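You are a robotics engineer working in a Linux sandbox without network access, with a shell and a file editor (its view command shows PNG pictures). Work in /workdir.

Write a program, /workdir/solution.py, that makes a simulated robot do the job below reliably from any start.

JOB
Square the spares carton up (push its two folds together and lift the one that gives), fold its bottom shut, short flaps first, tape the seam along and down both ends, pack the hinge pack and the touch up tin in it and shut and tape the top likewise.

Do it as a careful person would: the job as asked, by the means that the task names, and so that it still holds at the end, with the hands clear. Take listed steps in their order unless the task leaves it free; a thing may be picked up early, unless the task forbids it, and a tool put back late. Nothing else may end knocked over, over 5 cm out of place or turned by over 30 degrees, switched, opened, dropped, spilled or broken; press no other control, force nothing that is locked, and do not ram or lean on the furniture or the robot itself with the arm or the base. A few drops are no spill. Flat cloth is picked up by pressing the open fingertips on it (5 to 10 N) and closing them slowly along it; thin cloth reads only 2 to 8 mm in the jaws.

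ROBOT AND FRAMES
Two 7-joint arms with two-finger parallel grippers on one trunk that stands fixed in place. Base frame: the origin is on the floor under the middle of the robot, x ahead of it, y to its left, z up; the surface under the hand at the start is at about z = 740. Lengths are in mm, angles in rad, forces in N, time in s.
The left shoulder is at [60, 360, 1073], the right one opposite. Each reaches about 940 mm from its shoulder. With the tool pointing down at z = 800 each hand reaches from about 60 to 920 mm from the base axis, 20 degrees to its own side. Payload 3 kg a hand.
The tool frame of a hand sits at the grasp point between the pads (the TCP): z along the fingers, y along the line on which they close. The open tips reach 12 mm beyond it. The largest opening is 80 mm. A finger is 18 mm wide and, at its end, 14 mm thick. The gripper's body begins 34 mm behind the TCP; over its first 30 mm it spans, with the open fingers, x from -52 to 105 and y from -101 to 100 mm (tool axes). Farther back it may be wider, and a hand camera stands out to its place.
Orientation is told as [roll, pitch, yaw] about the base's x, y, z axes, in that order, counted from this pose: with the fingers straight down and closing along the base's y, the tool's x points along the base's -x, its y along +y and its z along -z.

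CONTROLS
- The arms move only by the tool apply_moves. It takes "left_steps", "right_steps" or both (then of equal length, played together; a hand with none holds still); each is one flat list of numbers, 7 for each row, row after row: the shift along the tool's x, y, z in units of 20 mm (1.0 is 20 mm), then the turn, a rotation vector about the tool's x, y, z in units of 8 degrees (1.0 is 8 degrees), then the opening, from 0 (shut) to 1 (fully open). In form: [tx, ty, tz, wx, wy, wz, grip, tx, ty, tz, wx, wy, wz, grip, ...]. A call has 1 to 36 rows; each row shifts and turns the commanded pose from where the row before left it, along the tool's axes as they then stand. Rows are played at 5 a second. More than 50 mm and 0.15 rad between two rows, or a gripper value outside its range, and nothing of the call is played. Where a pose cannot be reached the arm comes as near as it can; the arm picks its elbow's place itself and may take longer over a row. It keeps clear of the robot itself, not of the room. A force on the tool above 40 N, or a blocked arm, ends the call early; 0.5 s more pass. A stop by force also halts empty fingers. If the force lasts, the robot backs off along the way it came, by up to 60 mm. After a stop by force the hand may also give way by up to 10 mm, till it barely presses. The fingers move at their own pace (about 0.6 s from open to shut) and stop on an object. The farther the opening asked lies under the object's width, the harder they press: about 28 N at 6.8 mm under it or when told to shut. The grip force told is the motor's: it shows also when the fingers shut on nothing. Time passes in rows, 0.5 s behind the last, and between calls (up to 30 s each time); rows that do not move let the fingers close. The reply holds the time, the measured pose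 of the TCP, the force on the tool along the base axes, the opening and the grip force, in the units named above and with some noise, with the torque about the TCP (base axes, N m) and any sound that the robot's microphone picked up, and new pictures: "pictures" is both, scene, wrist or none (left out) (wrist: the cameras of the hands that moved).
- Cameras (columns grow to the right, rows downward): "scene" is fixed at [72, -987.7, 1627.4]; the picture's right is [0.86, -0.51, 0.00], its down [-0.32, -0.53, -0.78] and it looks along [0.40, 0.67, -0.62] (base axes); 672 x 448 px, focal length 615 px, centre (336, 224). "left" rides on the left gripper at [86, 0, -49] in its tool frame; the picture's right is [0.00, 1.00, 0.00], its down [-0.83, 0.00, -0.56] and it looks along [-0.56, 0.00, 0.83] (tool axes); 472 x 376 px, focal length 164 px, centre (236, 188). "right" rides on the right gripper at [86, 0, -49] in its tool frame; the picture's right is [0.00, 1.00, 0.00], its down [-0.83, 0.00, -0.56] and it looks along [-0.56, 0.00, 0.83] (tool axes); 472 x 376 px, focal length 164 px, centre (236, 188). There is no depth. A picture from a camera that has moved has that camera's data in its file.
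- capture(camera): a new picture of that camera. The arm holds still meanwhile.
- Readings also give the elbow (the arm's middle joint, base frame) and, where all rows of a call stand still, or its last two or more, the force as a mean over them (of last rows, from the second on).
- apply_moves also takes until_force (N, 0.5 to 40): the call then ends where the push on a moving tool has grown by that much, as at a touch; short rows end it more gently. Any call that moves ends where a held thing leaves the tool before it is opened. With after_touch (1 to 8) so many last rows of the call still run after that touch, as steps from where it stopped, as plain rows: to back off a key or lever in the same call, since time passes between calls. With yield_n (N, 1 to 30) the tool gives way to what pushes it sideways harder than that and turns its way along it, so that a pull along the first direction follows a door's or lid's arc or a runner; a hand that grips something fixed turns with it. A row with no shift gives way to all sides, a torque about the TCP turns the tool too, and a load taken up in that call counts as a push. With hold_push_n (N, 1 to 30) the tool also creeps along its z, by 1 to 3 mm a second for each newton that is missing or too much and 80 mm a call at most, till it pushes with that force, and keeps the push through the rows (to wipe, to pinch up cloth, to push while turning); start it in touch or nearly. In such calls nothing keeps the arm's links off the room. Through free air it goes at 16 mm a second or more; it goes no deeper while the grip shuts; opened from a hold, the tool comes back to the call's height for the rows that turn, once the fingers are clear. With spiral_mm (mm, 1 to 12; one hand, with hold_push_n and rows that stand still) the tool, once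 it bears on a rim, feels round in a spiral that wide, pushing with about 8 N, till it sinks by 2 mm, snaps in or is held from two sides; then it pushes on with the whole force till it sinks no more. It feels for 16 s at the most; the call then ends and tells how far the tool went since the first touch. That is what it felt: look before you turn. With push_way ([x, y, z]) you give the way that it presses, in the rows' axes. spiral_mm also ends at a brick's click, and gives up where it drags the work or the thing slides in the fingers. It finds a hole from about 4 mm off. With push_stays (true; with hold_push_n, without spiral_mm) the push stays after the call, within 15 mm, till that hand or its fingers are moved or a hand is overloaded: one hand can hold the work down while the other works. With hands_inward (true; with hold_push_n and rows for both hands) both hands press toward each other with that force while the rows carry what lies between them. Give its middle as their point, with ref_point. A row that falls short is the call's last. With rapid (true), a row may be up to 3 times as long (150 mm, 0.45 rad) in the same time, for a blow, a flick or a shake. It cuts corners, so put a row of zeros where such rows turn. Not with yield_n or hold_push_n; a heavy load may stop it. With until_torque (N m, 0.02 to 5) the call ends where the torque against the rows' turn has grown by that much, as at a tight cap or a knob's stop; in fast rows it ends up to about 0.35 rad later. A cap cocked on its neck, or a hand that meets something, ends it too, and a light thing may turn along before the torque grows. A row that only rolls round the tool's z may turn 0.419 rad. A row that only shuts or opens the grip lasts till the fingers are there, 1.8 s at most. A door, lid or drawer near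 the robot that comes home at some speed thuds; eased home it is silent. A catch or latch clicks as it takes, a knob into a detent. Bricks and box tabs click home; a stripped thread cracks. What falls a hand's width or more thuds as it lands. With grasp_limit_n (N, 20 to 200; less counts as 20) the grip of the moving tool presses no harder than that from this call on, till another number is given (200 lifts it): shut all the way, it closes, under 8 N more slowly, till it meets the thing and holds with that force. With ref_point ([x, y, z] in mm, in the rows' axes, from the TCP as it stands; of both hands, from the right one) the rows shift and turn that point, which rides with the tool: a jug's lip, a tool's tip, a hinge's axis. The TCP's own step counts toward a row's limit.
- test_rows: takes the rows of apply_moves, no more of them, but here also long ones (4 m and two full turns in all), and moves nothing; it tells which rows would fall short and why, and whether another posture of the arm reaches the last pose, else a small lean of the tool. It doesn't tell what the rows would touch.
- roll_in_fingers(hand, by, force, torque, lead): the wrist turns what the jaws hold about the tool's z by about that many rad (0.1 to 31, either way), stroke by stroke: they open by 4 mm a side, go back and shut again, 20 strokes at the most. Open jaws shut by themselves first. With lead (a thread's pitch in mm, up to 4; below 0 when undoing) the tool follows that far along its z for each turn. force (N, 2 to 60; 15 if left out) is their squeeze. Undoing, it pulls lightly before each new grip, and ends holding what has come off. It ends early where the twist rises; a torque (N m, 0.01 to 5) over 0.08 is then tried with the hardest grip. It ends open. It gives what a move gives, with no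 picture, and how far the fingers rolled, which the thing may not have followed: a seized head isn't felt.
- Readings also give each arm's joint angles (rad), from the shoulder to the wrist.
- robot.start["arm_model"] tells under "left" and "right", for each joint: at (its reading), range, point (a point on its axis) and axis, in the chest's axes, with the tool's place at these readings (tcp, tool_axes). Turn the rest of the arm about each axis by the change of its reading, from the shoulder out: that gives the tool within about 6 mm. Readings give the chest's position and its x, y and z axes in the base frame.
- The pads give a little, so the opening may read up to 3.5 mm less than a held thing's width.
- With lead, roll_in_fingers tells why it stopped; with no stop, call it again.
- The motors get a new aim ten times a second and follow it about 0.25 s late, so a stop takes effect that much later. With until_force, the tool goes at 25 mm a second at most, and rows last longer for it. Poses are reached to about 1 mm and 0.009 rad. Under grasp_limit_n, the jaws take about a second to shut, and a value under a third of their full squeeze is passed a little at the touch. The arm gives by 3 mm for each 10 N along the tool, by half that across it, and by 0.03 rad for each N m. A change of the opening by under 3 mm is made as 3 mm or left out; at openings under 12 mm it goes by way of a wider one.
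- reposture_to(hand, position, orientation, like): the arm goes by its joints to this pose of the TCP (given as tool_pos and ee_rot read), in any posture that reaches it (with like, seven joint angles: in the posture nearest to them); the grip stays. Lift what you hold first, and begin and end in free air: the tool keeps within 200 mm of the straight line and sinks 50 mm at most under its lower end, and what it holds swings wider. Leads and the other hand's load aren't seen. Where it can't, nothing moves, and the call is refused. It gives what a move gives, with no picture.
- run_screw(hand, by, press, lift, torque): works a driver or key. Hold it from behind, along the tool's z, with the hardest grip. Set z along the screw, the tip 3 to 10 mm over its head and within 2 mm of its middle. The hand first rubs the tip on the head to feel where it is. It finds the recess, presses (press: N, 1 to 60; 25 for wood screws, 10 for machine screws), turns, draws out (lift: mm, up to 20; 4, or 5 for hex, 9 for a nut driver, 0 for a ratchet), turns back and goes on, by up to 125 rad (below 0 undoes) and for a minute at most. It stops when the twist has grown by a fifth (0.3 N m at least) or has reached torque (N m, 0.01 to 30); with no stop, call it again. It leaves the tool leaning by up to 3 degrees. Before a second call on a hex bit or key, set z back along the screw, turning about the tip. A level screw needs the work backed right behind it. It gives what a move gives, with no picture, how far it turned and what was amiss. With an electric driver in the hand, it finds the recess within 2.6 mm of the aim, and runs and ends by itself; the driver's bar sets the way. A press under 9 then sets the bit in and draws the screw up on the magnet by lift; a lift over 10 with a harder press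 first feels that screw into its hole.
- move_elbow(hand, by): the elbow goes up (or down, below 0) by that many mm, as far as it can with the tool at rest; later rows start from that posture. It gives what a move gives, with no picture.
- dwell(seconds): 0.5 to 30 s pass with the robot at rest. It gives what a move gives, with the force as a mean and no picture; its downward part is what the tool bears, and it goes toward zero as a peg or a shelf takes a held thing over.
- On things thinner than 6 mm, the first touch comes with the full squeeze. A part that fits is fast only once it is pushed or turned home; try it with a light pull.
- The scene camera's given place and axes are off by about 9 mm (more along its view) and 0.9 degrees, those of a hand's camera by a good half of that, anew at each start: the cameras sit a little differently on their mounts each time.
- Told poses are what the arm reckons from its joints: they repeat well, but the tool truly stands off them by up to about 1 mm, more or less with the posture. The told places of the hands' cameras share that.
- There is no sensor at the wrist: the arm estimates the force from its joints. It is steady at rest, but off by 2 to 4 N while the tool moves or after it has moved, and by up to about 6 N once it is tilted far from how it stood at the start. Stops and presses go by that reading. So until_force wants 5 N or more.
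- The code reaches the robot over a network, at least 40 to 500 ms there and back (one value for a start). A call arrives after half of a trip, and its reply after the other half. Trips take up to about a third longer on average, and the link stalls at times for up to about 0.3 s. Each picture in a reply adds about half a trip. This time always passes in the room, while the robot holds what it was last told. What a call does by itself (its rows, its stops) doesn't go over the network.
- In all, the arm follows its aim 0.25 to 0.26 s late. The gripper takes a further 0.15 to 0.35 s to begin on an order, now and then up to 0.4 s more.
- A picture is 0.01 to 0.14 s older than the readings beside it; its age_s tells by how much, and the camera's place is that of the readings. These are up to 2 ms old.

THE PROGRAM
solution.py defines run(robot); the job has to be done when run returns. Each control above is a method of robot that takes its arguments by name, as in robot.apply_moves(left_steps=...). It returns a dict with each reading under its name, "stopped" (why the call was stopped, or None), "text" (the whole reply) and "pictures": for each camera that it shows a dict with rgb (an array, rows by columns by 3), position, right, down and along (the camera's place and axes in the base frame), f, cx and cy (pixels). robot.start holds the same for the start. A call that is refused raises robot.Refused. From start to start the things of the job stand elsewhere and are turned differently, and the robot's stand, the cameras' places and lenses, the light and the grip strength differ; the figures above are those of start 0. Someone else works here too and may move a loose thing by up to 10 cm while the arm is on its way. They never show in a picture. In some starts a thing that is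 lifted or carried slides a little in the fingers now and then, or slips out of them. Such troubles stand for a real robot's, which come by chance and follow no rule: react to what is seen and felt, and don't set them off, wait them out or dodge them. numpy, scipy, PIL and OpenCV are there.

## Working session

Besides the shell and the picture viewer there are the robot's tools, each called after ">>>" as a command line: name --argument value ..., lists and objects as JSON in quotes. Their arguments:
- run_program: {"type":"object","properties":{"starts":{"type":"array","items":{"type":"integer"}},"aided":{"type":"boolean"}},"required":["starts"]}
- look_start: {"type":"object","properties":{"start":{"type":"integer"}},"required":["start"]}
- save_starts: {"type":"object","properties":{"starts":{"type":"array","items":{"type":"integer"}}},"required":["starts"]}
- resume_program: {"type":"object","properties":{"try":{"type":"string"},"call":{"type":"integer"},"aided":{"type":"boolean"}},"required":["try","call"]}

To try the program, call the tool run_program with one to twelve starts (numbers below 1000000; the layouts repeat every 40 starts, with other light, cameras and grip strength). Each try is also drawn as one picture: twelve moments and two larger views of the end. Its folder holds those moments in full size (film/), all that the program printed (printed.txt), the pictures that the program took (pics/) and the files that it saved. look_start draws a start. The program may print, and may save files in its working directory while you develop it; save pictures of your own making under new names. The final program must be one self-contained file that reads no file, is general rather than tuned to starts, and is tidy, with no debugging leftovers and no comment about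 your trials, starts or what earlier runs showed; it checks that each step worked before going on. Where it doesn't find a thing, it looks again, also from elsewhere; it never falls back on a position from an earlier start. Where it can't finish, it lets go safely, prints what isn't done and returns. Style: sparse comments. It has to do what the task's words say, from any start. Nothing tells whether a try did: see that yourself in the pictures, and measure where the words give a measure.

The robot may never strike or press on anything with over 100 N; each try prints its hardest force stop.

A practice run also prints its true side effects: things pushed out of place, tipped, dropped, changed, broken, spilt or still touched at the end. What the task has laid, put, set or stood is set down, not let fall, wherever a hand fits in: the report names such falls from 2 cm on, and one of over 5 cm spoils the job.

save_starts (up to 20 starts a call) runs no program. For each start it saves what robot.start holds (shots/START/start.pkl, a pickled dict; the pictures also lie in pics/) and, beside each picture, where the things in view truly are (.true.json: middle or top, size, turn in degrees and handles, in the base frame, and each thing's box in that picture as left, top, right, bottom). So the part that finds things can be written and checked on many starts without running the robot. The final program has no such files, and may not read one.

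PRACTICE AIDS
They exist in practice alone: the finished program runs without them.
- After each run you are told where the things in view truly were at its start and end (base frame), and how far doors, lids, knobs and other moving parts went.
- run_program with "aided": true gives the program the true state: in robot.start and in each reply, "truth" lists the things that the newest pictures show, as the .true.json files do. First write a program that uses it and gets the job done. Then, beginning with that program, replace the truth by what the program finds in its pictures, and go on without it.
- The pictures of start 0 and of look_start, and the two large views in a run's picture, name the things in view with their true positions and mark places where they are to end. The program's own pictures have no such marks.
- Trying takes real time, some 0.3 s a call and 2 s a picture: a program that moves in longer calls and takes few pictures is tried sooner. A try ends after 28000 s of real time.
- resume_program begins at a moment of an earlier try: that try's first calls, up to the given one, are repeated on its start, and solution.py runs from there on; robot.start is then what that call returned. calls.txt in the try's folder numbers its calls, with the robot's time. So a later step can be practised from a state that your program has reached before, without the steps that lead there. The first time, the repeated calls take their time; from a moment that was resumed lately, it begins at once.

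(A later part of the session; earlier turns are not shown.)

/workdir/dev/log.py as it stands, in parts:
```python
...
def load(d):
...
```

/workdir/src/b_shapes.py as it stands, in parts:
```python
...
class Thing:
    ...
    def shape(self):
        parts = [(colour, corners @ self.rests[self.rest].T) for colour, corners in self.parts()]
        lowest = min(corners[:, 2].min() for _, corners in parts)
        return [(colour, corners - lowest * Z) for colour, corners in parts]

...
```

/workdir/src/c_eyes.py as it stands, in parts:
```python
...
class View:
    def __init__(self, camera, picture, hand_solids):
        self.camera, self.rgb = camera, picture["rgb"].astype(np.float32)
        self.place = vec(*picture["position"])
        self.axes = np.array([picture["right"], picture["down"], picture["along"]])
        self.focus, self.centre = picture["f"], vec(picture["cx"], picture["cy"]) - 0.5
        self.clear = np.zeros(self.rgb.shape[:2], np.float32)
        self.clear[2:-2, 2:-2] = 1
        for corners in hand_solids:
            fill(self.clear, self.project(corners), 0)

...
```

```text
truly, at the start (base frame, mm): spares carton middle [708.0, -65.0, 742.0], turned -125.0 degrees; hinge pack middle [571.0, 284.0, 760.0], turned 95.0 degrees; spares carton inside top [674.0, -40.0, 813.0], turned -125.0 degrees; touch up tin middle [755.0, 282.0, 769.0], turned 49.0 degrees; spares carton back wall middle [627.0, -179.0, 751.0], turned to 178.0 degrees (shut 90.0, open 0.0); spares carton back bottom flap middle [559.0, -130.0, 751.0], turned to 0.0 degrees (shut 90.0, open 0.0); thumb screw middle [535.0, 560.0, 758.0], turned -90.0 degrees; spares carton right bottom flap middle [544.0, -157.0, 744.0], turned to -0.0 degrees (shut 90.0, open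 0.0); spares carton back top flap middle [695.0, -227.0, 751.0], turned to 0.0 degrees (shut 90.0, open 0.0); spares carton front bottom flap middle [640.0, -16.0, 742.0], turned to 0.0 degrees (shut 90.0, open 0.0); spares carton left wall middle [726.0, -40.0, 748.0], turned to 2.0 degrees (shut 90.0, open 0.0); spares carton left bottom flap middle [661.0, 6.0, 748.0], turned to 0.0 degrees (shut 90.0, open 0.0); spares carton front top flap middle [776.0, -113.0, 742.0], turned to 0.0 degrees (shut 90.0, open 0.0); spares carton left top flap middle [791.0, -87.0, 748.0], turned to 0.0 degrees (shut 90.0, open 0.0); fault current switch middle [635.0, 590.0, 778.0], turned -90.0 degrees; blue tape gun middle [739.0, -382.0, 769.0], turned 1.0 degrees
truly, at the end (base frame, mm): spares carton middle [595.0, 46.0, 790.0], turned 0.0 degrees; spares carton back top flap middle [595.0, -62.0, 838.0], turned to 90.3 degrees (shut 90.0, open 0.0); spares carton front top flap middle [595.0, 10.0, 838.0], turned to 90.3 degrees (shut 90.0, open 0.0); spares carton left top flap middle [529.0, -26.0, 834.0], turned to 89.9 degrees (shut 90.0, open 0.0); spares carton right top flap middle [661.0, -26.0, 834.0], turned to 89.9 degrees (shut 90.0, open 0.0); spares carton back wall middle [595.0, -98.0, 790.0], turned to 90.2 degrees (shut 90.0, open 0.0); spares carton left wall middle [493.0, -26.0, 790.0], turned to 89.8 degrees (shut 90.0, open 0.0); blue tape gun middle [739.0, -381.0, 769.0], turned 0.0 degrees
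truly, parts that move: spares carton back wall turns from 90 (shut) to 0 (open) degrees: 178 at the start, 80.5 to 178 on the way, 90.2 at the end; spares carton back bottom flap turns from 90 (shut) to 0 (open) degrees: 0 at the start, -0.1 to 90.3 on the way, 90 at the end; spares carton right bottom flap turns from 90 (shut) to 0 (open) degrees: -0 at the start, -0 to 93.7 on the way, 89.7 at the end; spares carton back top flap turns from 90 (shut) to 0 (open) degrees: 0 at the start, -66 to 90.3 on the way, 90.3 at the end; spares carton front bottom flap turns from 90 (shut) to 0 (open) degrees: 0 at the start, 0 to 90.3 on the way, 90 at the end; spares carton left wall turns from 90 (shut) to 0 (open) degrees: 2 at the start, 2 to 99.5 on the way, 89.8 at the end; spares carton left bottom flap turns from 90 (shut) to 0 (open) degrees: 0 at the start, 0 to 93.4 on the way, 89.7 at the end; spares carton front top flap turns from 90 (shut) to 0 (open) degrees: 0 at the start, -66.9 to 90.3 on the way, 90.3 at the end
The carton is packed, and shut and taped at both ends.

start 164: the program ran to its end; ended at 975 s after 351 calls; force stops 0; side effects: none; picture: runs/068_start164/film.png
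truly, at the start (base frame, mm): spares carton middle [686.0, -29.0, 742.0], turned -109.0 degrees; hinge pack middle [835.0, 118.0, 760.0], turned -2.0 degrees; spares carton inside top [646.0, -15.0, 813.0], turned -109.0 degrees; touch up tin middle [831.0, 266.0, 769.0], turned -73.0 degrees; spares carton back bottom flap middle [561.0, -134.0, 751.0], turned to 0.0 degrees (shut 90.0, open 0.0); spares carton back wall middle [641.0, -161.0, 751.0], turned to 178.0 degrees (shut 90.0, open 0.0); spares carton back top flap middle [720.0, -188.0, 751.0], turned to 0.0 degrees (shut 90.0, open 0.0); spares carton front bottom flap middle [607.0, -1.0, 742.0], turned to 0.0 degrees (shut 90.0, open 0.0); spares carton left bottom flap middle [620.0, 26.0, 748.0], turned to 0.0 degrees (shut 90.0, open 0.0); spares carton left wall middle [696.0, 0.0, 748.0], turned to 2.0 degrees (shut 90.0, open 0.0); spares carton front top flap middle [765.0, -56.0, 742.0], turned to 0.0 degrees (shut 90.0, open 0.0); blue tape gun middle [711.0, -476.0, 769.0], turned 8.0 degrees; spares carton left top flap middle [772.0, -26.0, 748.0], turned to 0.0 degrees (shut 90.0, open 0.0); thumb screw middle [585.0, 510.0, 758.0], turned -90.0 degrees
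truly, at the end (base frame, mm): spares carton middle [595.0, 35.0, 790.0], turned 0.0 degrees; spares carton back top flap middle [595.0, -73.0, 838.0], turned to 90.2 degrees (shut 90.0, open 0.0); spares carton front top flap middle [595.0, -1.0, 838.0], turned to 90.3 degrees (shut 90.0, open 0.0); spares carton left top flap middle [529.0, -37.0, 834.0], turned to 89.9 degrees (shut 90.0, open 0.0); spares carton right top flap middle [661.0, -37.0, 834.0], turned to 89.9 degrees (shut 90.0, open 0.0); spares carton back wall middle [595.0, -109.0, 790.0], turned to 90.2 degrees (shut 90.0, open 0.0); spares carton left wall middle [493.0, -37.0, 790.0], turned to 89.8 degrees (shut 90.0, open 0.0); blue tape gun middle [709.0, -481.0, 769.0], turned 8.0 degrees; circuit breaker middle [685.0, 425.0, 778.0], turned -90.0 degrees
truly, parts that move: spares carton back bottom flap turns from 90 (shut) to 0 (open) degrees: 0 at the start, 0 to 90.3 on the way, 90 at the end; spares carton back wall turns from 90 (shut) to 0 (open) degrees: 178 at the start, 76.6 to 178 on the way, 90.2 at the end; spares carton back top flap turns from 90 (shut) to 0 (open) degrees: 0 at the start, -66.9 to 90.3 on the way, 90.2 at the end; spares carton front bottom flap turns from 90 (shut) to 0 (open) degrees: 0 at the start, 0 to 90.3 on the way, 90 at the end; spares carton left bottom flap turns from 90 (shut) to 0 (open) degrees: 0 at the start, 0 to 93.5 on the way, 89.7 at the end; spares carton left wall turns from 90 (shut) to 0 (open) degrees: 2 at the start, 2 to 103.4 on the way, 89.8 at the end; spares carton front top flap turns from 90 (shut) to 0 (open) degrees: 0 at the start, -67.1 to 90.3 on the way, 90.3 at the end; spares carton left top flap turns from 90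 (shut) to 0 (open) degrees: 0 at the start, -1 to 93.1 on the way, 89.9 at the end
Could not tape: the hand is empty.
Could not put gun back: the hand is empty.
The carton is packed, and shut and taped at both ends.

start 165: the program ran to its end; ended at 901 s after 341 calls; force stops 0; side effects: none; picture: runs/068_start165/film.png
truly, at the start (base frame, mm): hinge pack middle [585.0, 74.0, 760.0], turned 128.0 degrees; spares carton inside top [623.0, -140.0, 813.0], turned -123.0 degrees; touch up tin middle [775.0, 103.0, 769.0], turned 118.0 degrees; spares carton back bottom flap middle [512.0, -235.0, 751.0], turned to 0.0 degrees (shut 90.0, open 0.0); spares carton back wall middle [583.0, -280.0, 751.0], turned to 178.0 degrees (shut 90.0, open 0.0); spares carton right bottom flap middle [499.0, -263.0, 744.0], turned to -0.0 degrees (shut 90.0, open 0.0); spares carton right wall middle [567.0, -306.0, 744.0], turned to 2.0 degrees (shut 90.0, open 0.0); spares carton back top flap middle [654.0, -325.0, 751.0], turned to 0.0 degrees (shut 90.0, open 0.0); spares carton right top flap middle [634.0, -349.0, 744.0], turned to -0.0 degrees (shut 90.0, open 0.0); spares carton front bottom flap middle [588.0, -117.0, 742.0], turned to 0.0 degrees (shut 90.0, open 0.0); spares carton left bottom flap middle [607.0, -94.0, 748.0], turned to 0.0 degrees (shut 90.0, open 0.0); spares carton left wall middle [674.0, -137.0, 748.0], turned to 2.0 degrees (shut 90.0, open 0.0); spares carton front top flap middle [729.0, -207.0, 742.0], turned to 0.0 degrees (shut 90.0, open 0.0); spares carton left top flap middle [742.0, -180.0, 748.0], turned to 0.0 degrees (shut 90.0, open 0.0); circuit breaker middle [635.0, 325.0, 778.0], turned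 -90.0 degrees; blue tape gun middle [689.0, -461.0, 769.0], turned -3.0 degrees
truly, at the end (base frame, mm): spares carton middle [595.0, 44.0, 790.0], turned 0.0 degrees; spares carton back top flap middle [596.0, -64.0, 838.0], turned to 90.1 degrees (shut 90.0, open 0.0); spares carton front top flap middle [595.0, 8.0, 838.0], turned to 90.3 degrees (shut 90.0, open 0.0); spares carton left top flap middle [529.0, -28.0, 834.0], turned to 89.9 degrees (shut 90.0, open 0.0); spares carton right top flap middle [661.0, -28.0, 834.0], turned to 89.9 degrees (shut 90.0, open 0.0); spares carton back wall middle [596.0, -100.0, 790.0], turned to 90.4 degrees (shut 90.0, open 0.0); spares carton left wall middle [493.0, -29.0, 790.0], turned to 89.6 degrees (shut 90.0, open 0.0); spares carton right wall middle [697.0, -28.0, 790.0], turned to 89.6 degrees (shut 90.0, open 0.0); circuit breaker middle [635.0, 325.0, 778.0], turned -90.0 degrees; circuit breaker middle [635.0, 375.0, 778.0], turned -90.0 degrees; circuit breaker middle [765.0, 340.0, 778.0], turned -90.0 degrees; thumb screw middle [535.0, 410.0, 758.0], turned -90.0 degrees; blue tape gun middle [691.0, -465.0, 769.0], turned -3.0 degrees; circuit breaker middle [765.0, 390.0, 778.0], turned -90.0 degrees; fault current switch middle [635.0, 440.0, 778.0], turned -90.0 degrees; spares carton leaflet middle [986.0, -224.0, 873.0], turned -86.0 degrees
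truly, parts that move: spares carton back bottom flap turns from 90 (shut) to 0 (open) degrees: 0 at the start, 0 to 90.3 on the way, 90 at the end; spares carton back wall turns from 90 (shut) to 0 (open) degrees: 178 at the start, 79.8 to 178 on the way, 90.4 at the end; spares carton right bottom flap turns from 90 (shut) to 0 (open) degrees: -0 at the start, -0 to 93.6 on the way, 89.7 at the end; spares carton right wall turns from 90 (shut) to 0 (open) degrees: 2 at the start, 2 to 100.2 on the way, 89.6 at the end; spares carton back top flap turns from 90 (shut) to 0 (open) degrees: 0 at the start, -66.9 to 90.2 on the way, 90.1 at the end; spares carton right top flap turns from 90 (shut) to 0 (open) degrees: -0 at the start, -0.1 to 93.4 on the way, 89.9 at the end; spares carton front bottom flap turns from 90 (shut) to 0 (open) degrees: 0 at the start, 0 to 90.2 on the way, 90 at the end; spares carton left bottom flap turns from 90 (shut) to 0 (open) degrees: 0 at the start, 0 to 93 on the way, 89.7 at the end
Could not set aside: the hand is empty.
Could not set aside: the hand is empty.
Could not set aside: the hand is empty.
The carton is packed, and shut and taped at both ends.

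start 166: the program ran to its end; ended at 660 s after 289 calls; force stops 0; side effects: none; picture: runs/068_start166/film.png
truly, at the start (base frame, mm): hinge pack middle [704.0, 212.0, 760.0], turned -70.0 degrees; spares carton inside top [631.0, 48.0, 813.0], turned -95.0 degrees; touch up tin middle [844.0, 286.0, 769.0], turned -85.0 degrees; spares carton back bottom flap middle [578.0, -88.0, 751.0], turned to 0.0 degrees (shut 90.0, open 0.0); spares carton right bottom flap middle [579.0, -118.0, 744.0], turned to -0.0 degrees (shut 90.0, open 0.0); spares carton back wall middle [661.0, -95.0, 751.0], turned to 178.0 degrees (shut 90.0, open 0.0); spares carton right wall middle [659.0, -125.0, 744.0], turned to 2.0 degrees (shut 90.0, open 0.0); spares carton back top flap middle [745.0, -102.0, 751.0], turned to 0.0 degrees (shut 90.0, open 0.0); spares carton right top flap middle [738.0, -131.0, 744.0], turned to -0.0 degrees (shut 90.0, open 0.0); spares carton front bottom flap middle [589.0, 52.0, 742.0], turned to 0.0 degrees (shut 90.0, open 0.0); spares carton left bottom flap middle [596.0, 81.0, 748.0], turned to 0.0 degrees (shut 90.0, open 0.0); spares carton left wall middle [675.0, 75.0, 748.0], turned to 2.0 degrees (shut 90.0, open 0.0); blue tape gun middle [711.0, -331.0, 769.0], turned -5.0 degrees; spares carton front top flap middle [756.0, 38.0, 742.0], turned to 0.0 degrees (shut 90.0, open 0.0); circuit breaker middle [685.0, 525.0, 778.0], turned -90.0 degrees; spares carton left top flap middle [755.0, 68.0, 748.0], turned to 0.0 degrees (shut 90.0, open 0.0)
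truly, at the end (base frame, mm): spares carton middle [595.0, 53.0, 790.0], turned 0.0 degrees; spares carton back top flap middle [594.0, -55.0, 838.0], turned to 90.3 degrees (shut 90.0, open 0.0); spares carton front top flap middle [595.0, 17.0, 838.0], turned to 90.3 degrees (shut 90.0, open 0.0); spares carton left top flap middle [528.0, -19.0, 834.0], turned to 89.9 degrees (shut 90.0, open 0.0); spares carton right top flap middle [661.0, -20.0, 834.0], turned to 89.9 degrees (shut 90.0, open 0.0); spares carton back wall middle [594.0, -91.0, 790.0], turned to 90.2 degrees (shut 90.0, open 0.0); spares carton left wall middle [493.0, -18.0, 790.0], turned to 89.8 degrees (shut 90.0, open 0.0); spares carton right wall middle [696.0, -20.0, 790.0], turned to 89.8 degrees (shut 90.0, open 0.0); blue tape gun middle [713.0, -338.0, 769.0], turned -5.0 degrees
truly, parts that move: spares carton back bottom flap turns from 90 (shut) to 0 (open) degrees: 0 at the start, -0.3 to 90.3 on the way, 90 at the end; spares carton right bottom flap turns from 90 (shut) to 0 (open) degrees: -0 at the start, -0 to 93.3 on the way, 89.7 at the end; spares carton back wall turns from 90 (shut) to 0 (open) degrees: 178 at the start, 77.5 to 178 on the way, 90.2 at the end; spares carton right wall turns from 90 (shut) to 0 (open) degrees: 2 at the start, 2 to 102.5 on the way, 89.8 at the end; spares carton back top flap turns from 90 (shut) to 0 (open) degrees: 0 at the start, -66.5 to 90.3 on the way, 90.3 at the end; spares carton right top flap turns from 90 (shut) to 0 (open) degrees: -0 at the start, -0.5 to 93.2 on the way, 89.9 at the end; spares carton front bottom flap turns from 90 (shut) to 0 (open) degrees: 0 at the start, 0 to 90.3 on the way, 90 at the end; spares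 carton left bottom flap turns from 90 (shut) to 0 (open) degrees: 0 at the start, 0 to 93.6 on the way, 89.7 at the end
The carton is packed, and shut and taped at both ends.

start 167: the program ran to its end; ended at 705 s after 300 calls; force stops 0; side effects: none; picture: runs/068_start167/film.png
truly, at the start (base frame, mm): spares carton middle [632.0, -120.0, 742.0], turned -39.0 degrees; hinge pack middle [697.0, 140.0, 760.0], turned -84.0 degrees; spares carton inside top [605.0, -153.0, 813.0], turned -39.0 degrees; touch up tin middle [524.0, 161.0, 769.0], turned 96.0 degrees; spares carton back bottom flap middle [687.0, -274.0, 751.0], turned to 0.0 degrees (shut 90.0, open 0.0); spares carton front bottom flap middle [579.0, -185.0, 742.0], turned to 0.0 degrees (shut 90.0, open 0.0); spares carton left bottom flap middle [558.0, -163.0, 748.0], turned to 0.0 degrees (shut 90.0, open 0.0); blue tape gun middle [708.0, -473.0, 769.0], turned 36.0 degrees; spares carton back wall middle [740.0, -209.0, 751.0], turned to 178.0 degrees (shut 90.0, open 0.0); spares carton left wall middle [609.0, -101.0, 748.0], turned to 2.0 degrees (shut 90.0, open 0.0); circuit breaker middle [635.0, 325.0, 778.0], turned -90.0 degrees; circuit breaker middle [635.0, 375.0, 778.0], turned -90.0 degrees; spares carton back top flap middle [793.0, -145.0, 751.0], turned to 0.0 degrees (shut 90.0, open 0.0); spares carton left top flap middle [659.0, -40.0, 748.0], turned to 0.0 degrees (shut 90.0, open 0.0); spares carton front top flap middle [685.0, -56.0, 742.0], turned to 0.0 degrees (shut 90.0, open 0.0); thumb screw middle [535.0, 410.0, 758.0], turned -90.0 degrees
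truly, at the end (base frame, mm): spares carton middle [595.0, 44.0, 790.0], turned 1.0 degrees; spares carton back top flap middle [596.0, -64.0, 838.0], turned to 90.3 degrees (shut 90.0, open 0.0); spares carton front top flap middle [595.0, 8.0, 838.0], turned to 90.3 degrees (shut 90.0, open 0.0); spares carton left top flap middle [530.0, -29.0, 834.0], turned to 89.9 degrees (shut 90.0, open 0.0); spares carton right top flap middle [662.0, -27.0, 834.0], turned to 89.9 degrees (shut 90.0, open 0.0); spares carton back wall middle [597.0, -100.0, 790.0], turned to 90.2 degrees (shut 90.0, open 0.0); spares carton left wall middle [494.0, -29.0, 790.0], turned to 89.8 degrees (shut 90.0, open 0.0); circuit breaker middle [635.0, 325.0, 778.0], turned -90.0 degrees; circuit breaker middle [635.0, 375.0, 778.0], turned -90.0 degrees; circuit breaker middle [765.0, 340.0, 778.0], turned -90.0 degrees; thumb screw middle [535.0, 410.0, 758.0], turned -90.0 degrees; circuit breaker middle [765.0, 390.0, 778.0], turned -90.0 degrees; blue tape gun middle [710.0, -474.0, 769.0], turned 36.0 degrees; fault current switch middle [635.0, 440.0, 778.0], turned -90.0 degrees
truly, parts that move: spares carton back bottom flap turns from 90 (shut) to 0 (open) degrees: 0 at the start, 0 to 90.3 on the way, 90 at the end; spares carton front bottom flap turns from 90 (shut) to 0 (open) degrees: 0 at the start, 0 to 90.3 on the way, 90 at the end; spares carton left bottom flap turns from 90 (shut) to 0 (open) degrees: 0 at the start, 0 to 93.6 on the way, 89.7 at the end; spares carton back wall turns from 90 (shut) to 0 (open) degrees: 178 at the start, 78.7 to 178 on the way, 90.2 at the end; spares carton left wall turns from 90 (shut) to 0 (open) degrees: 2 at the start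, 2 to 101.3 on the way, 89.8 at the end; spares carton back top flap turns from 90 (shut) to 0 (open) degrees: 0 at the start, -66.4 to 90.3 on the way, 90.3 at the end; spares carton left top flap turns from 90 (shut) to 0 (open) degrees: 0 at the start, -1 to 93.8 on the way, 89.9 at the end; spares carton front top flap turns from 90 (shut) to 0 (open) degrees: 0 at the start, -68.2 to 90.3 on the way, 90.3 at the end
The carton is packed, and shut and taped at both ends.

start 168: the program ran to its end; ended at 707 s after 304 calls; force stops 0; side effects: none; picture: runs/068_start168/film.png
truly, at the start (base frame, mm): spares carton middle [594.0, -54.0, 742.0], turned -76.0 degrees; hinge pack middle [612.0, 112.0, 760.0], turned 103.0 degrees; spares carton inside top [554.0, -65.0, 813.0], turned -76.0 degrees; touch up tin middle [763.0, 53.0, 769.0], turned 48.0 degrees; circuit breaker middle [635.0, 375.0, 778.0], turned -90.0 degrees; circuit breaker middle [635.0, 425.0, 778.0], turned -90.0 degrees; thumb screw middle [535.0, 460.0, 758.0], turned -90.0 degrees; fault current switch middle [635.0, 490.0, 778.0], turned -90.0 degrees; circuit breaker middle [765.0, 390.0, 778.0], turned -90.0 degrees; spares carton back bottom flap middle [548.0, -211.0, 751.0], turned to 0.0 degrees (shut 90.0, open 0.0); circuit breaker middle [765.0, 440.0, 778.0], turned -90.0 degrees; spares carton back wall middle [629.0, -190.0, 751.0], turned to 178.0 degrees (shut 90.0, open 0.0); circuit breaker middle [765.0, 490.0, 778.0], turned -90.0 degrees; spares carton front bottom flap middle [513.0, -75.0, 742.0], turned to 0.0 degrees (shut 90.0, open 0.0); spares carton left top flap middle [664.0, -5.0, 748.0], turned to 0.0 degrees (shut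 90.0, open 0.0); spares carton left wall middle [587.0, -25.0, 748.0], turned to 2.0 degrees (shut 90.0, open 0.0)
truly, at the end (base frame, mm): spares carton middle [593.0, 42.0, 790.0], turned 0.0 degrees; spares carton back top flap middle [593.0, -66.0, 838.0], turned to 90.3 degrees (shut 90.0, open 0.0); spares carton front top flap middle [593.0, 6.0, 838.0], turned to 90.3 degrees (shut 90.0, open 0.0); spares carton left top flap middle [527.0, -30.0, 834.0], turned to 89.9 degrees (shut 90.0, open 0.0); spares carton right top flap middle [659.0, -30.0, 834.0], turned to 90.0 degrees (shut 90.0, open 0.0); spares carton back wall middle [594.0, -102.0, 790.0], turned to 90.2 degrees (shut 90.0, open 0.0); spares carton left wall middle [491.0, -30.0, 790.0], turned to 89.8 degrees (shut 90.0, open 0.0); circuit breaker middle [635.0, 375.0, 778.0], turned -90.0 degrees; blue tape gun middle [656.0, -441.0, 769.0], turned 9.0 degrees; circuit breaker middle [635.0, 425.0, 778.0], turned -90.0 degrees; spares carton leaflet middle [969.0, -148.0, 873.0], turned -90.0 degrees; circuit breaker middle [765.0, 390.0, 778.0], turned -90.0 degrees
truly, parts that move: spares carton back bottom flap turns from 90 (shut) to 0 (open) degrees: 0 at the start, -0.2 to 90.3 on the way, 90 at the end; spares carton back wall turns from 90 (shut) to 0 (open) degrees: 178 at the start, 74.5 to 178 on the way, 90.2 at the end; spares carton front bottom flap turns from 90 (shut) to 0 (open) degrees: 0 at the start, 0 to 90.3 on the way, 90 at the end; spares carton left top flap turns from 90 (shut) to 0 (open) degrees: 0 at the start, -0.9 to 93.4 on the way, 89.9 at the end; spares carton left wall turns from 90 (shut) to 0 (open) degrees: 2 at the start, 2 to 105.5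 on the way, 89.8 at the end; spares carton back top flap turns from 90 (shut) to 0 (open) degrees: 0 at the start, -66.5 to 90.3 on the way, 90.3 at the end; spares carton left bottom flap turns from 90 (shut) to 0 (open) degrees: 0 at the start, 0 to 93.4 on the way, 89.7 at the end; spares carton front top flap turns from 90 (shut) to 0 (open) degrees: 0 at the start, -66 to 90.3 on the way, 90.3 at the end
The carton is packed, and shut and taped at both ends.

start 169: the program ran to its end; ended at 810 s after 304 calls; force stops 0; side effects: none; picture: runs/068_start169/film.png
truly, at the start (base frame, mm): hinge pack middle [678.0, 72.0, 760.0], turned 81.0 degrees; spares carton inside top [673.0, -100.0, 813.0], turned -80.0 degrees; touch up tin middle [588.0, 174.0, 769.0], turned 8.0 degrees; spares carton back bottom flap middle [655.0, -245.0, 751.0], turned to 0.0 degrees (shut 90.0, open 0.0); blue tape gun middle [748.0, -417.0, 769.0], turned 24.0 degrees; spares carton back wall middle [738.0, -231.0, 751.0], turned to 178.0 degrees (shut 90.0, open 0.0); spares carton front bottom flap middle [631.0, -107.0, 742.0], turned to 0.0 degrees (shut 90.0, open 0.0); spares carton left bottom flap middle [630.0, -77.0, 748.0], turned to 0.0 degrees (shut 90.0, open 0.0); spares carton back top flap middle [820.0, -217.0, 751.0], turned to 0.0 degrees (shut 90.0, open 0.0); circuit breaker middle [685.0, 375.0, 778.0], turned -90.0 degrees; spares carton left wall middle [709.0, -63.0, 748.0], turned to 2.0 degrees (shut 90.0, open 0.0); circuit breaker middle [685.0, 425.0, 778.0], turned -90.0 degrees; thumb screw middle [585.0, 460.0, 758.0], turned -90.0 degrees; spares carton front top flap middle [797.0, -79.0, 742.0], turned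 to 0.0 degrees (shut 90.0, open 0.0); spares carton left top flap middle [788.0, -50.0, 748.0], turned to 0.0 degrees (shut 90.0, open 0.0)
truly, at the end (base frame, mm): spares carton middle [595.0, 48.0, 790.0], turned -1.0 degrees; spares carton back top flap middle [594.0, -60.0, 838.0], turned to 90.3 degrees (shut 90.0, open 0.0); spares carton front top flap middle [594.0, 12.0, 838.0], turned to 90.3 degrees (shut 90.0, open 0.0); spares carton right top flap middle [660.0, -25.0, 834.0], turned to 90.0 degrees (shut 90.0, open 0.0); spares carton left top flap middle [528.0, -23.0, 834.0], turned to 90.0 degrees (shut 90.0, open 0.0); spares carton back wall middle [593.0, -96.0, 790.0], turned to 90.3 degrees (shut 90.0, open 0.0); spares carton left wall middle [492.0, -23.0, 790.0], turned to 89.7 degrees (shut 90.0, open 0.0); circuit breaker middle [685.0, 375.0, 778.0], turned -90.0 degrees; blue tape gun middle [752.0, -423.0, 769.0], turned 25.0 degrees; circuit breaker middle [685.0, 425.0, 778.0], turned -90.0 degrees; thumb screw middle [585.0, 460.0, 758.0], turned -90.0 degrees; circuit breaker middle [815.0, 390.0, 778.0], turned -90.0 degrees
truly, parts that move: spares carton back bottom flap turns from 90 (shut) to 0 (open) degrees: 0 at the start, -0.1 to 90.3 on the way, 90 at the end; spares carton back wall turns from 90 (shut) to 0 (open) degrees: 178 at the start, 79.9 to 178 on the way, 90.3 at the end; spares carton front bottom flap turns from 90 (shut) to 0 (open) degrees: 0 at the start, 0 to 90.3 on the way, 90 at the end; spares carton left bottom flap turns from 90 (shut) to 0 (open) degrees: 0 at the start, 0 to 93.1 on the way, 89.7 at the end; spares carton back top flap turns from 90 (shut) to 0 (open) degrees: 0 at the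 start, -66.9 to 90.3 on the way, 90.3 at the end; spares carton left wall turns from 90 (shut) to 0 (open) degrees: 2 at the start, 2 to 100.1 on the way, 89.7 at the end; spares carton front top flap turns from 90 (shut) to 0 (open) degrees: 0 at the start, -66.8 to 90.3 on the way, 90.3 at the end; spares carton left top flap turns from 90 (shut) to 0 (open) degrees: 0 at the start, -1.1 to 93.3 on the way, 90 at the end
The carton is packed, and shut and taped at both ends.

start 170: the program ran to its end; ended at 743 s after 312 calls; force stops 0; side effects: none; picture: runs/068_start170/film.png
truly, at the start (base frame, mm): hinge pack middle [672.0, 24.0, 760.0], turned 120.0 degrees; spares carton inside top [714.0, -134.0, 813.0], turned -112.0 degrees; touch up tin middle [806.0, 73.0, 769.0], turned 52.0 degrees; spares carton back bottom flap middle [623.0, -248.0, 751.0], turned to 0.0 degrees (shut 90.0, open 0.0); spares carton right bottom flap middle [616.0, -278.0, 744.0], turned to -0.0 degrees (shut 90.0, open 0.0); spares carton front bottom flap middle [675.0, -118.0, 742.0], turned to 0.0 degrees (shut 90.0, open 0.0); spares carton back wall middle [701.0, -279.0, 751.0], turned to 178.0 degrees (shut 90.0, open 0.0); spares carton right wall middle [690.0, -308.0, 744.0], turned to 2.0 degrees (shut 90.0, open 0.0); spares carton left bottom flap middle [690.0, -92.0, 748.0], turned to 0.0 degrees (shut 90.0, open 0.0); circuit breaker middle [735.0, 375.0, 778.0], turned -90.0 degrees; thumb screw middle [635.0, 460.0, 758.0], turned -90.0 degrees; spares carton left wall middle [764.0, -122.0, 748.0], turned to 2.0 degrees (shut 90.0, open 0.0); spares carton back top flap middle [779.0, -311.0, 751.0], turned to 0.0 degrees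 (shut 90.0, open 0.0); spares carton right top flap middle [764.0, -337.0, 744.0], turned to -0.0 degrees (shut 90.0, open 0.0); circuit breaker middle [735.0, 425.0, 778.0], turned -90.0 degrees; spares carton front top flap middle [831.0, -181.0, 742.0], turned to 0.0 degrees (shut 90.0, open 0.0)
truly, at the end (base frame, mm): spares carton middle [631.0, 35.0, 790.0], turned 1.0 degrees; spares carton front top flap middle [631.0, 0.0, 838.0], turned to 90.3 degrees (shut 90.0, open 0.0); spares carton back top flap middle [632.0, -73.0, 838.0], turned to 90.3 degrees (shut 90.0, open 0.0); spares carton left top flap middle [566.0, -37.0, 834.0], turned to 90.0 degrees (shut 90.0, open 0.0); spares carton right top flap middle [698.0, -36.0, 834.0], turned to 90.0 degrees (shut 90.0, open 0.0); spares carton back wall middle [633.0, -108.0, 790.0], turned to 90.2 degrees (shut 90.0, open 0.0); spares carton left wall middle [530.0, -38.0, 790.0], turned to 89.8 degrees (shut 90.0, open 0.0); spares carton right wall middle [734.0, -35.0, 790.0], turned to 89.8 degrees (shut 90.0, open 0.0); spares carton back bottom flap middle [632.0, -73.0, 742.0], turned to 90.0 degrees (shut 90.0, open 0.0); circuit breaker middle [735.0, 375.0, 778.0], turned -90.0 degrees; circuit breaker middle [735.0, 425.0, 778.0], turned -90.0 degrees; blue tape gun middle [732.0, -511.0, 769.0], turned 10.0 degrees
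truly, parts that move: spares carton back bottom flap turns from 90 (shut) to 0 (open) degrees: 0 at the start, 0 to 90.3 on the way, 90 at the end; spares carton right bottom flap turns from 90 (shut) to 0 (open) degrees: -0 at the start, -0 to 93.7 on the way, 89.7 at the end; spares carton front bottom flap turns from 90 (shut) to 0 (open) degrees: 0 at the start, 0 to 90.3 on the way, 90 at the end; spares carton back wall turns from 90 (shut) to 0 (open) degrees: 178 at the start, 77.8 to 178 on the way, 90.2 at the end; spares carton right wall turns from 90 (shut) to 0 (open) degrees: 2 at the start, 2 to 102.2 on the way, 89.8 at the end; spares carton left bottom flap turns from 90 (shut) to 0 (open) degrees: 0 at the start, 0 to 94 on the way, 89.7 at the end; spares carton left wall turns from 90 (shut) to 0 (open) degrees: 2 at the start, 2 to 102.2 on the way, 89.8 at the end; spares carton back top flap turns from 90 (shut) to 0 (open) degrees: 0 at the start, -67.5 to 90.3 on the way, 90.3 at the end
The carton is packed, and shut and taped at both ends.

start 171: the program ran to its end; ended at 815 s after 309 calls; force stops 0; side effects: none; picture: runs/068_start171/film.png
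truly, at the start (base frame, mm): spares carton middle [592.0, -140.0, 742.0], turned -43.0 degrees; hinge pack middle [677.0, 12.0, 760.0], turned -94.0 degrees; spares carton inside top [563.0, -170.0, 813.0], turned -43.0 degrees; touch up tin middle [699.0, 123.0, 769.0], turned -26.0 degrees; circuit breaker middle [635.0, 325.0, 778.0], turned -90.0 degrees; spares carton left top flap middle [625.0, -61.0, 748.0], turned to 0.0 degrees (shut 90.0, open 0.0); circuit breaker middle [635.0, 375.0, 778.0], turned -90.0 degrees; spares carton front top flap middle [649.0, -79.0, 742.0], turned to 0.0 degrees (shut 90.0, open 0.0); spares carton back bottom flap middle [636.0, -297.0, 751.0], turned to 0.0 degrees (shut 90.0, open 0.0); blue tape gun middle [672.0, -491.0, 769.0], turned 18.0 degrees; spares carton left wall middle [570.0, -119.0, 748.0], turned to 2.0 degrees (shut 90.0, open 0.0); circuit breaker middle [765.0, 340.0, 778.0], turned -90.0 degrees; spares carton right bottom flap middle [661.0, -314.0, 744.0], turned to -0.0 degrees (shut 90.0, open 0.0); thumb screw middle [535.0, 410.0, 758.0], turned -90.0 degrees; spares carton front bottom flap middle [534.0, -201.0, 742.0], turned to 0.0 degrees (shut 90.0, open 0.0); fault current switch middle [635.0, 440.0, 778.0], turned -90.0 degrees
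truly, at the end (base frame, mm): spares carton middle [595.0, 46.0, 790.0], turned 0.0 degrees; spares carton back top flap middle [595.0, -62.0, 838.0], turned to 90.3 degrees (shut 90.0, open 0.0); spares carton front top flap middle [595.0, 10.0, 838.0], turned to 90.3 degrees (shut 90.0, open 0.0); spares carton left top flap middle [529.0, -26.0, 834.0], turned to 90.0 degrees (shut 90.0, open 0.0); spares carton right top flap middle [661.0, -26.0, 834.0], turned to 90.0 degrees (shut 90.0, open 0.0); spares carton back wall middle [595.0, -98.0, 790.0], turned to 90.3 degrees (shut 90.0, open 0.0); spares carton left wall middle [493.0, -26.0, 790.0], turned to 89.7 degrees (shut 90.0, open 0.0); circuit breaker middle [635.0, 325.0, 778.0], turned -90.0 degrees; circuit breaker middle [635.0, 375.0, 778.0], turned -90.0 degrees; circuit breaker middle [765.0, 340.0, 778.0], turned -90.0 degrees; thumb screw middle [535.0, 410.0, 758.0], turned -90.0 degrees; circuit breaker middle [765.0, 390.0, 778.0], turned -90.0 degrees; fault current switch middle [635.0, 440.0, 778.0], turned -90.0 degrees; blue tape gun middle [675.0, -497.0, 769.0], turned 18.0 degrees
truly, parts that move: spares carton left top flap turns from 90 (shut) to 0 (open) degrees: 0 at the start, -0.9 to 93.5 on the way, 90 at the end; spares carton front top flap turns from 90 (shut) to 0 (open) degrees: 0 at the start, -67.3 to 90.3 on the way, 90.3 at the end; spares carton back bottom flap turns from 90 (shut) to 0 (open) degrees: 0 at the start, -0.1 to 90.3 on the way, 90 at the end; spares carton left wall turns from 90 (shut) to 0 (open) degrees: 2 at the start, 2 to 101.8 on the way, 89.7 at the end; spares carton right bottom flap turns from 90 (shut) to 0 (open) degrees: -0 at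 the start, -0.1 to 93.7 on the way, 89.7 at the end; spares carton front bottom flap turns from 90 (shut) to 0 (open) degrees: 0 at the start, 0 to 90.3 on the way, 90 at the end; spares carton back wall turns from 90 (shut) to 0 (open) degrees: 178 at the start, 78.2 to 178 on the way, 90.3 at the end; spares carton left bottom flap turns from 90 (shut) to 0 (open) degrees: 0 at the start, 0 to 93.9 on the way, 89.7 at the end
Could not put in: the hand is empty.
The carton is packed, and shut and taped at both ends.
```

```bash
cd /workdir; cat dev/ends.py; python3 dev/ends.py 068; ls runs/068_start164 runs/068_start164/film
```

```text
import pickle,sys,glob,re,numpy as np
from scipy.spatial.transform import Rotation as R
sys.path.insert(0,'dev'); from log import load
for a in sys.argv[1:]:
  for d in sorted(glob.glob('/workdir/runs/'+a+'*')):
    L=load(d); out=[]; last=None
    for l in open(d+'/out.txt'):
        if not re.match(r'#\d+ lay',l): continue
        n=int(l.split()[0][1:]); r=L[n][1]; T={t['name']:t for t in r['truth']}
        g=T.get('blue tape gun')
        if not g: continue
        top=50+max(t['centre'][2] for k,t in T.items() if k.endswith('back wall') or k=='spares carton')
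        top=839.75 if top<870 else 909.5
        h=np.array(g['handles'][0]); c=np.array(g['centre'])-h
        ang=np.arctan2(-c[2],c[0])+np.radians(10.6)
        z=h[2]-235*np.sin(ang)-33.5*np.cos(ang)-top
        kind=('far' if np.degrees(ang)>93 else 'near' if np.degrees(ang)<50 else 'top')+('T' if top<870 else 'B')
        if z>8: continue
        s=''.join(w[0] for w in re.findall(r'rip|snap',r['text']))
        if kind!=last: out.append('\n   '+kind); last=kind
        out.append(f'{z:.0f}{s}')
    print(d.split('/')[-1],' '.join(out).replace('\n   ','| '))
runs/068_start164:
calls.txt
film
film.png
pics
printed.txt
solution.py

runs/068_start164/film:
00_0s.png
01_40s.png
02_65s.png
03_110s.png
04_161s.png
05_234s.png
06_289s.png
07_409s.png
08_573s.png
09_750s.png
10_834s.png
11_975s.pngTraceback (most recent call last):
  File "/workdir/dev/ends.py", line 6, in <module>
    L=load(d); out=[]; last=None
  File "/workdir/dev/log.py", line 6, in load
    with open(d+'/log.pkl','rb') as f:
         ~~~~^^^^^^^^^^^^^^^^^^^
FileNotFoundError: [Errno 2] No such file or directory: '/workdir/runs/068_start160/log.pkl'
```

View /workdir/runs/068_start164/film.png

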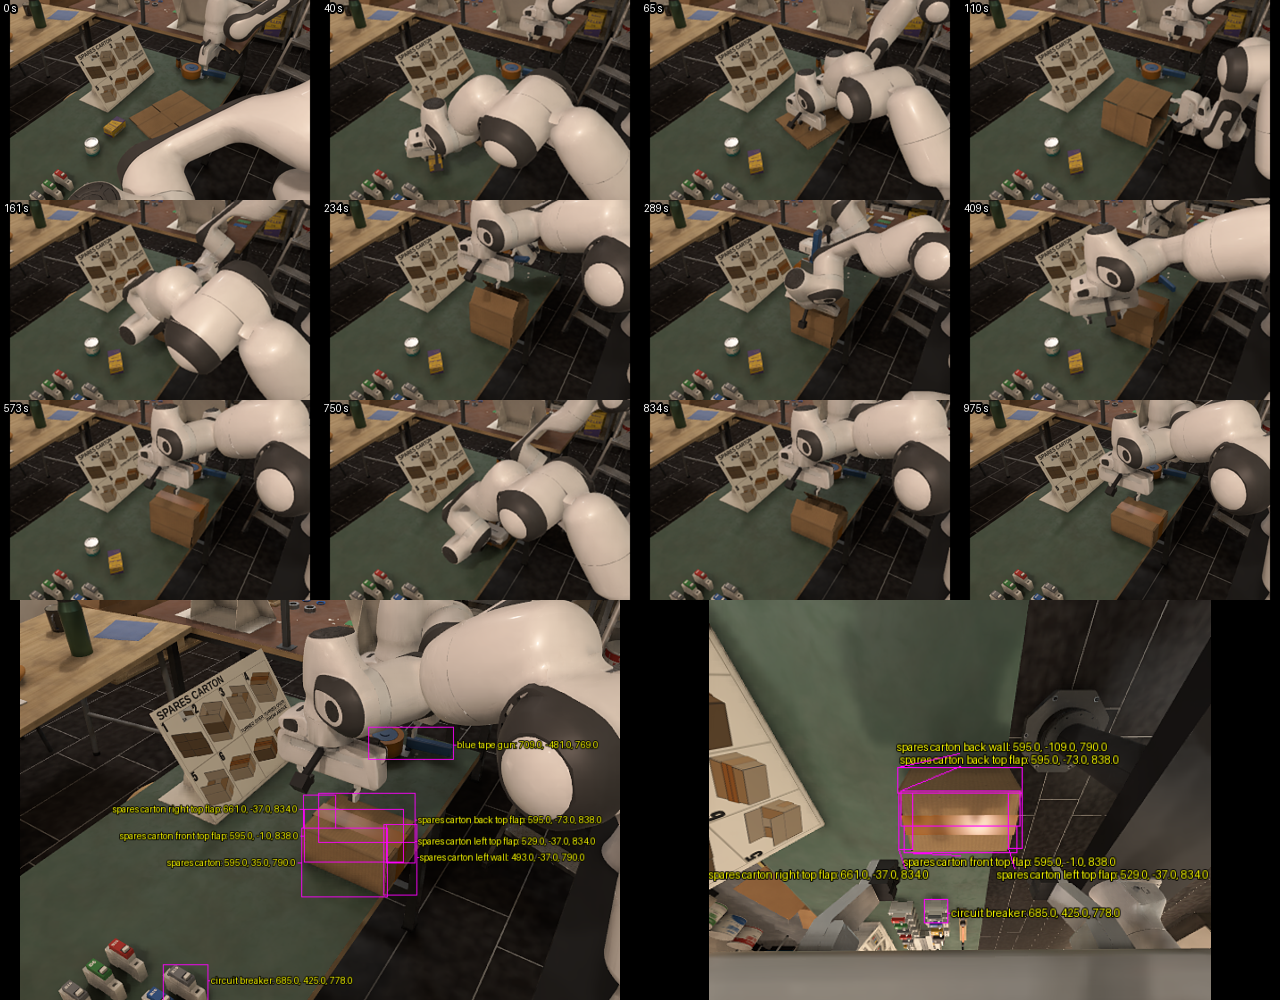

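```bash
cd /workdir && cat dev/last.py; cat dev/pieces.py; sed -n 95,112p runs/068_start164/calls.txt; ls runs/068_start164/pics | tail -30
```

```text
exec(open('/workdir/dev/t.py').read())
L=load(glob.glob('runs/'+sys.argv[1]+'*')[0]); n=int(sys.argv[2]); cams=sys.argv[3:] or HANDS
ims=[r['pictures'][h]['rgb'][::-1,::-1] for _,r,_ in L if isinstance(r,dict) for h in cams if h in r.get('pictures',{})]
save(ims[-n:],3)
import glob,re,sys
for a in sys.argv[1:]:
  for d in sorted(glob.glob('/workdir/runs/'+a+'*')):
    s=''
    for l in open(d+'/out.txt'):
        if ' lay:' in l: s+='r' if 'rip' in l else '.'
        elif l.startswith('#') and 'heard' in l and ('rip' in l.split('heard')[1].split('|')[0] or 'snap' in l): s+='R'*('rip' in l.split('heard')[1].split('|')[0])+'S'*('snap' in l)
        elif 'feel_length' in l and s[-1]!='|': s+='|'
        if ' put_gun_back' in l and s and s[-1]!=' ': s+=' '
    if '.' in s or 'R' in s: print(d.split('/')[-1],s)
95 265.3 s apply_moves
96 266.5 s apply_moves
97 267.7 s apply_moves
98 268.9 s apply_moves
99 269.9 s apply_moves
100 271.2 s apply_moves
101 272.8 s apply_moves
102 274.4 s apply_moves
103 276.0 s apply_moves
104 277.2 s apply_moves
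105 279.3 s apply_moves
106 283.8 s apply_moves
107 286.2 s apply_moves
108 287.4 s apply_moves
109 289.2 s apply_moves
110 290.7 s apply_moves
111 292.3 s apply_moves
112 293.9 s apply_moves
323_left.json
323_left.png
323_right.json
323_right.png
329_left.json
329_left.png
329_right.json
329_right.png
336_left.json
336_left.png
336_right.json
336_right.png
340_right.json
340_right.png
341_right.json
341_right.png
346_left.json
346_left.png
351_right.json
351_right.png
391_right.json
391_right.png
396_right.json
396_right.png
401_right.json
401_right.png
403_left.json
403_left.png
403_right.json
403_right.png
```

```bash
cd /workdir && cat > dev/finals.py <<'E'
# montage of the carton in the last hand pictures and the last film frame
import sys,glob,json,re,cv2,numpy as np
rows=[]
for d in sorted(glob.glob('/workdir/runs/'+sys.argv[1]+'*')):
    t=[]
    for h in('left','right'):
        f=sorted(glob.glob(d+f'/pics/*_{h}.png'))[-1]; j=json.load(open(f[:-3]+'json')); im=cv2.imread(f)
        P=[json.load(open(sorted(glob.glob(d+f'/pics/*_{k}.json'))[-1]))['position'] for k in('left','right')]
        q=np.r_[np.mean(P,0)[:2],830]-j['position']; z=q@j['along']; c=(j['cx']+j['f']*(q@j['right'])/z,j['cy']+j['f']*(q@j['down'])/z)
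        t.append(cv2.resize(cv2.getRectSubPix(im,(160,120),c),None,fx=1.4,fy=1.4,interpolation=cv2.INTER_CUBIC))
    r=np.hstack(t); cv2.putText(r,d[-3:],(3,16),0,.6,(0,255,255),2); rows.append(r)
while len(rows)%3: rows.append(rows[0]*0)
cv2.imwrite('/workdir/v/finals.png',np.vstack([np.hstack(rows[i:i+3]) for i in range(0,len(rows),3)]))
ims=[]
for d in sorted(glob.glob('/workdir/runs/'+sys.argv[1]+'*')):
    im=cv2.imread(sorted(glob.glob(d+'/film/*.png'))[-1]); H,W=im.shape[:2]; im=im[H//2-130:H//2+170,W//2-200:W//2+200].copy(); cv2.putText(im,d[-3:],(3,16),0,.6,(0,255,255),2); ims.append(im)
while len(ims)%4: ims.append(ims[0]*0)
cv2.imwrite('/workdir/v/finals2.png',np.vstack([np.hstack(ims[i:i+4]) for i in range(0,len(ims),4)]))
E
python3 dev/finals.py 068
```

```text
(no output)
```

View /workdir/v/finals.png

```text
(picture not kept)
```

View /workdir/v/finals2.png

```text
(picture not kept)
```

```bash
cd /workdir && cmp solution.py keep/v068.py
```

```text
(no output)
```

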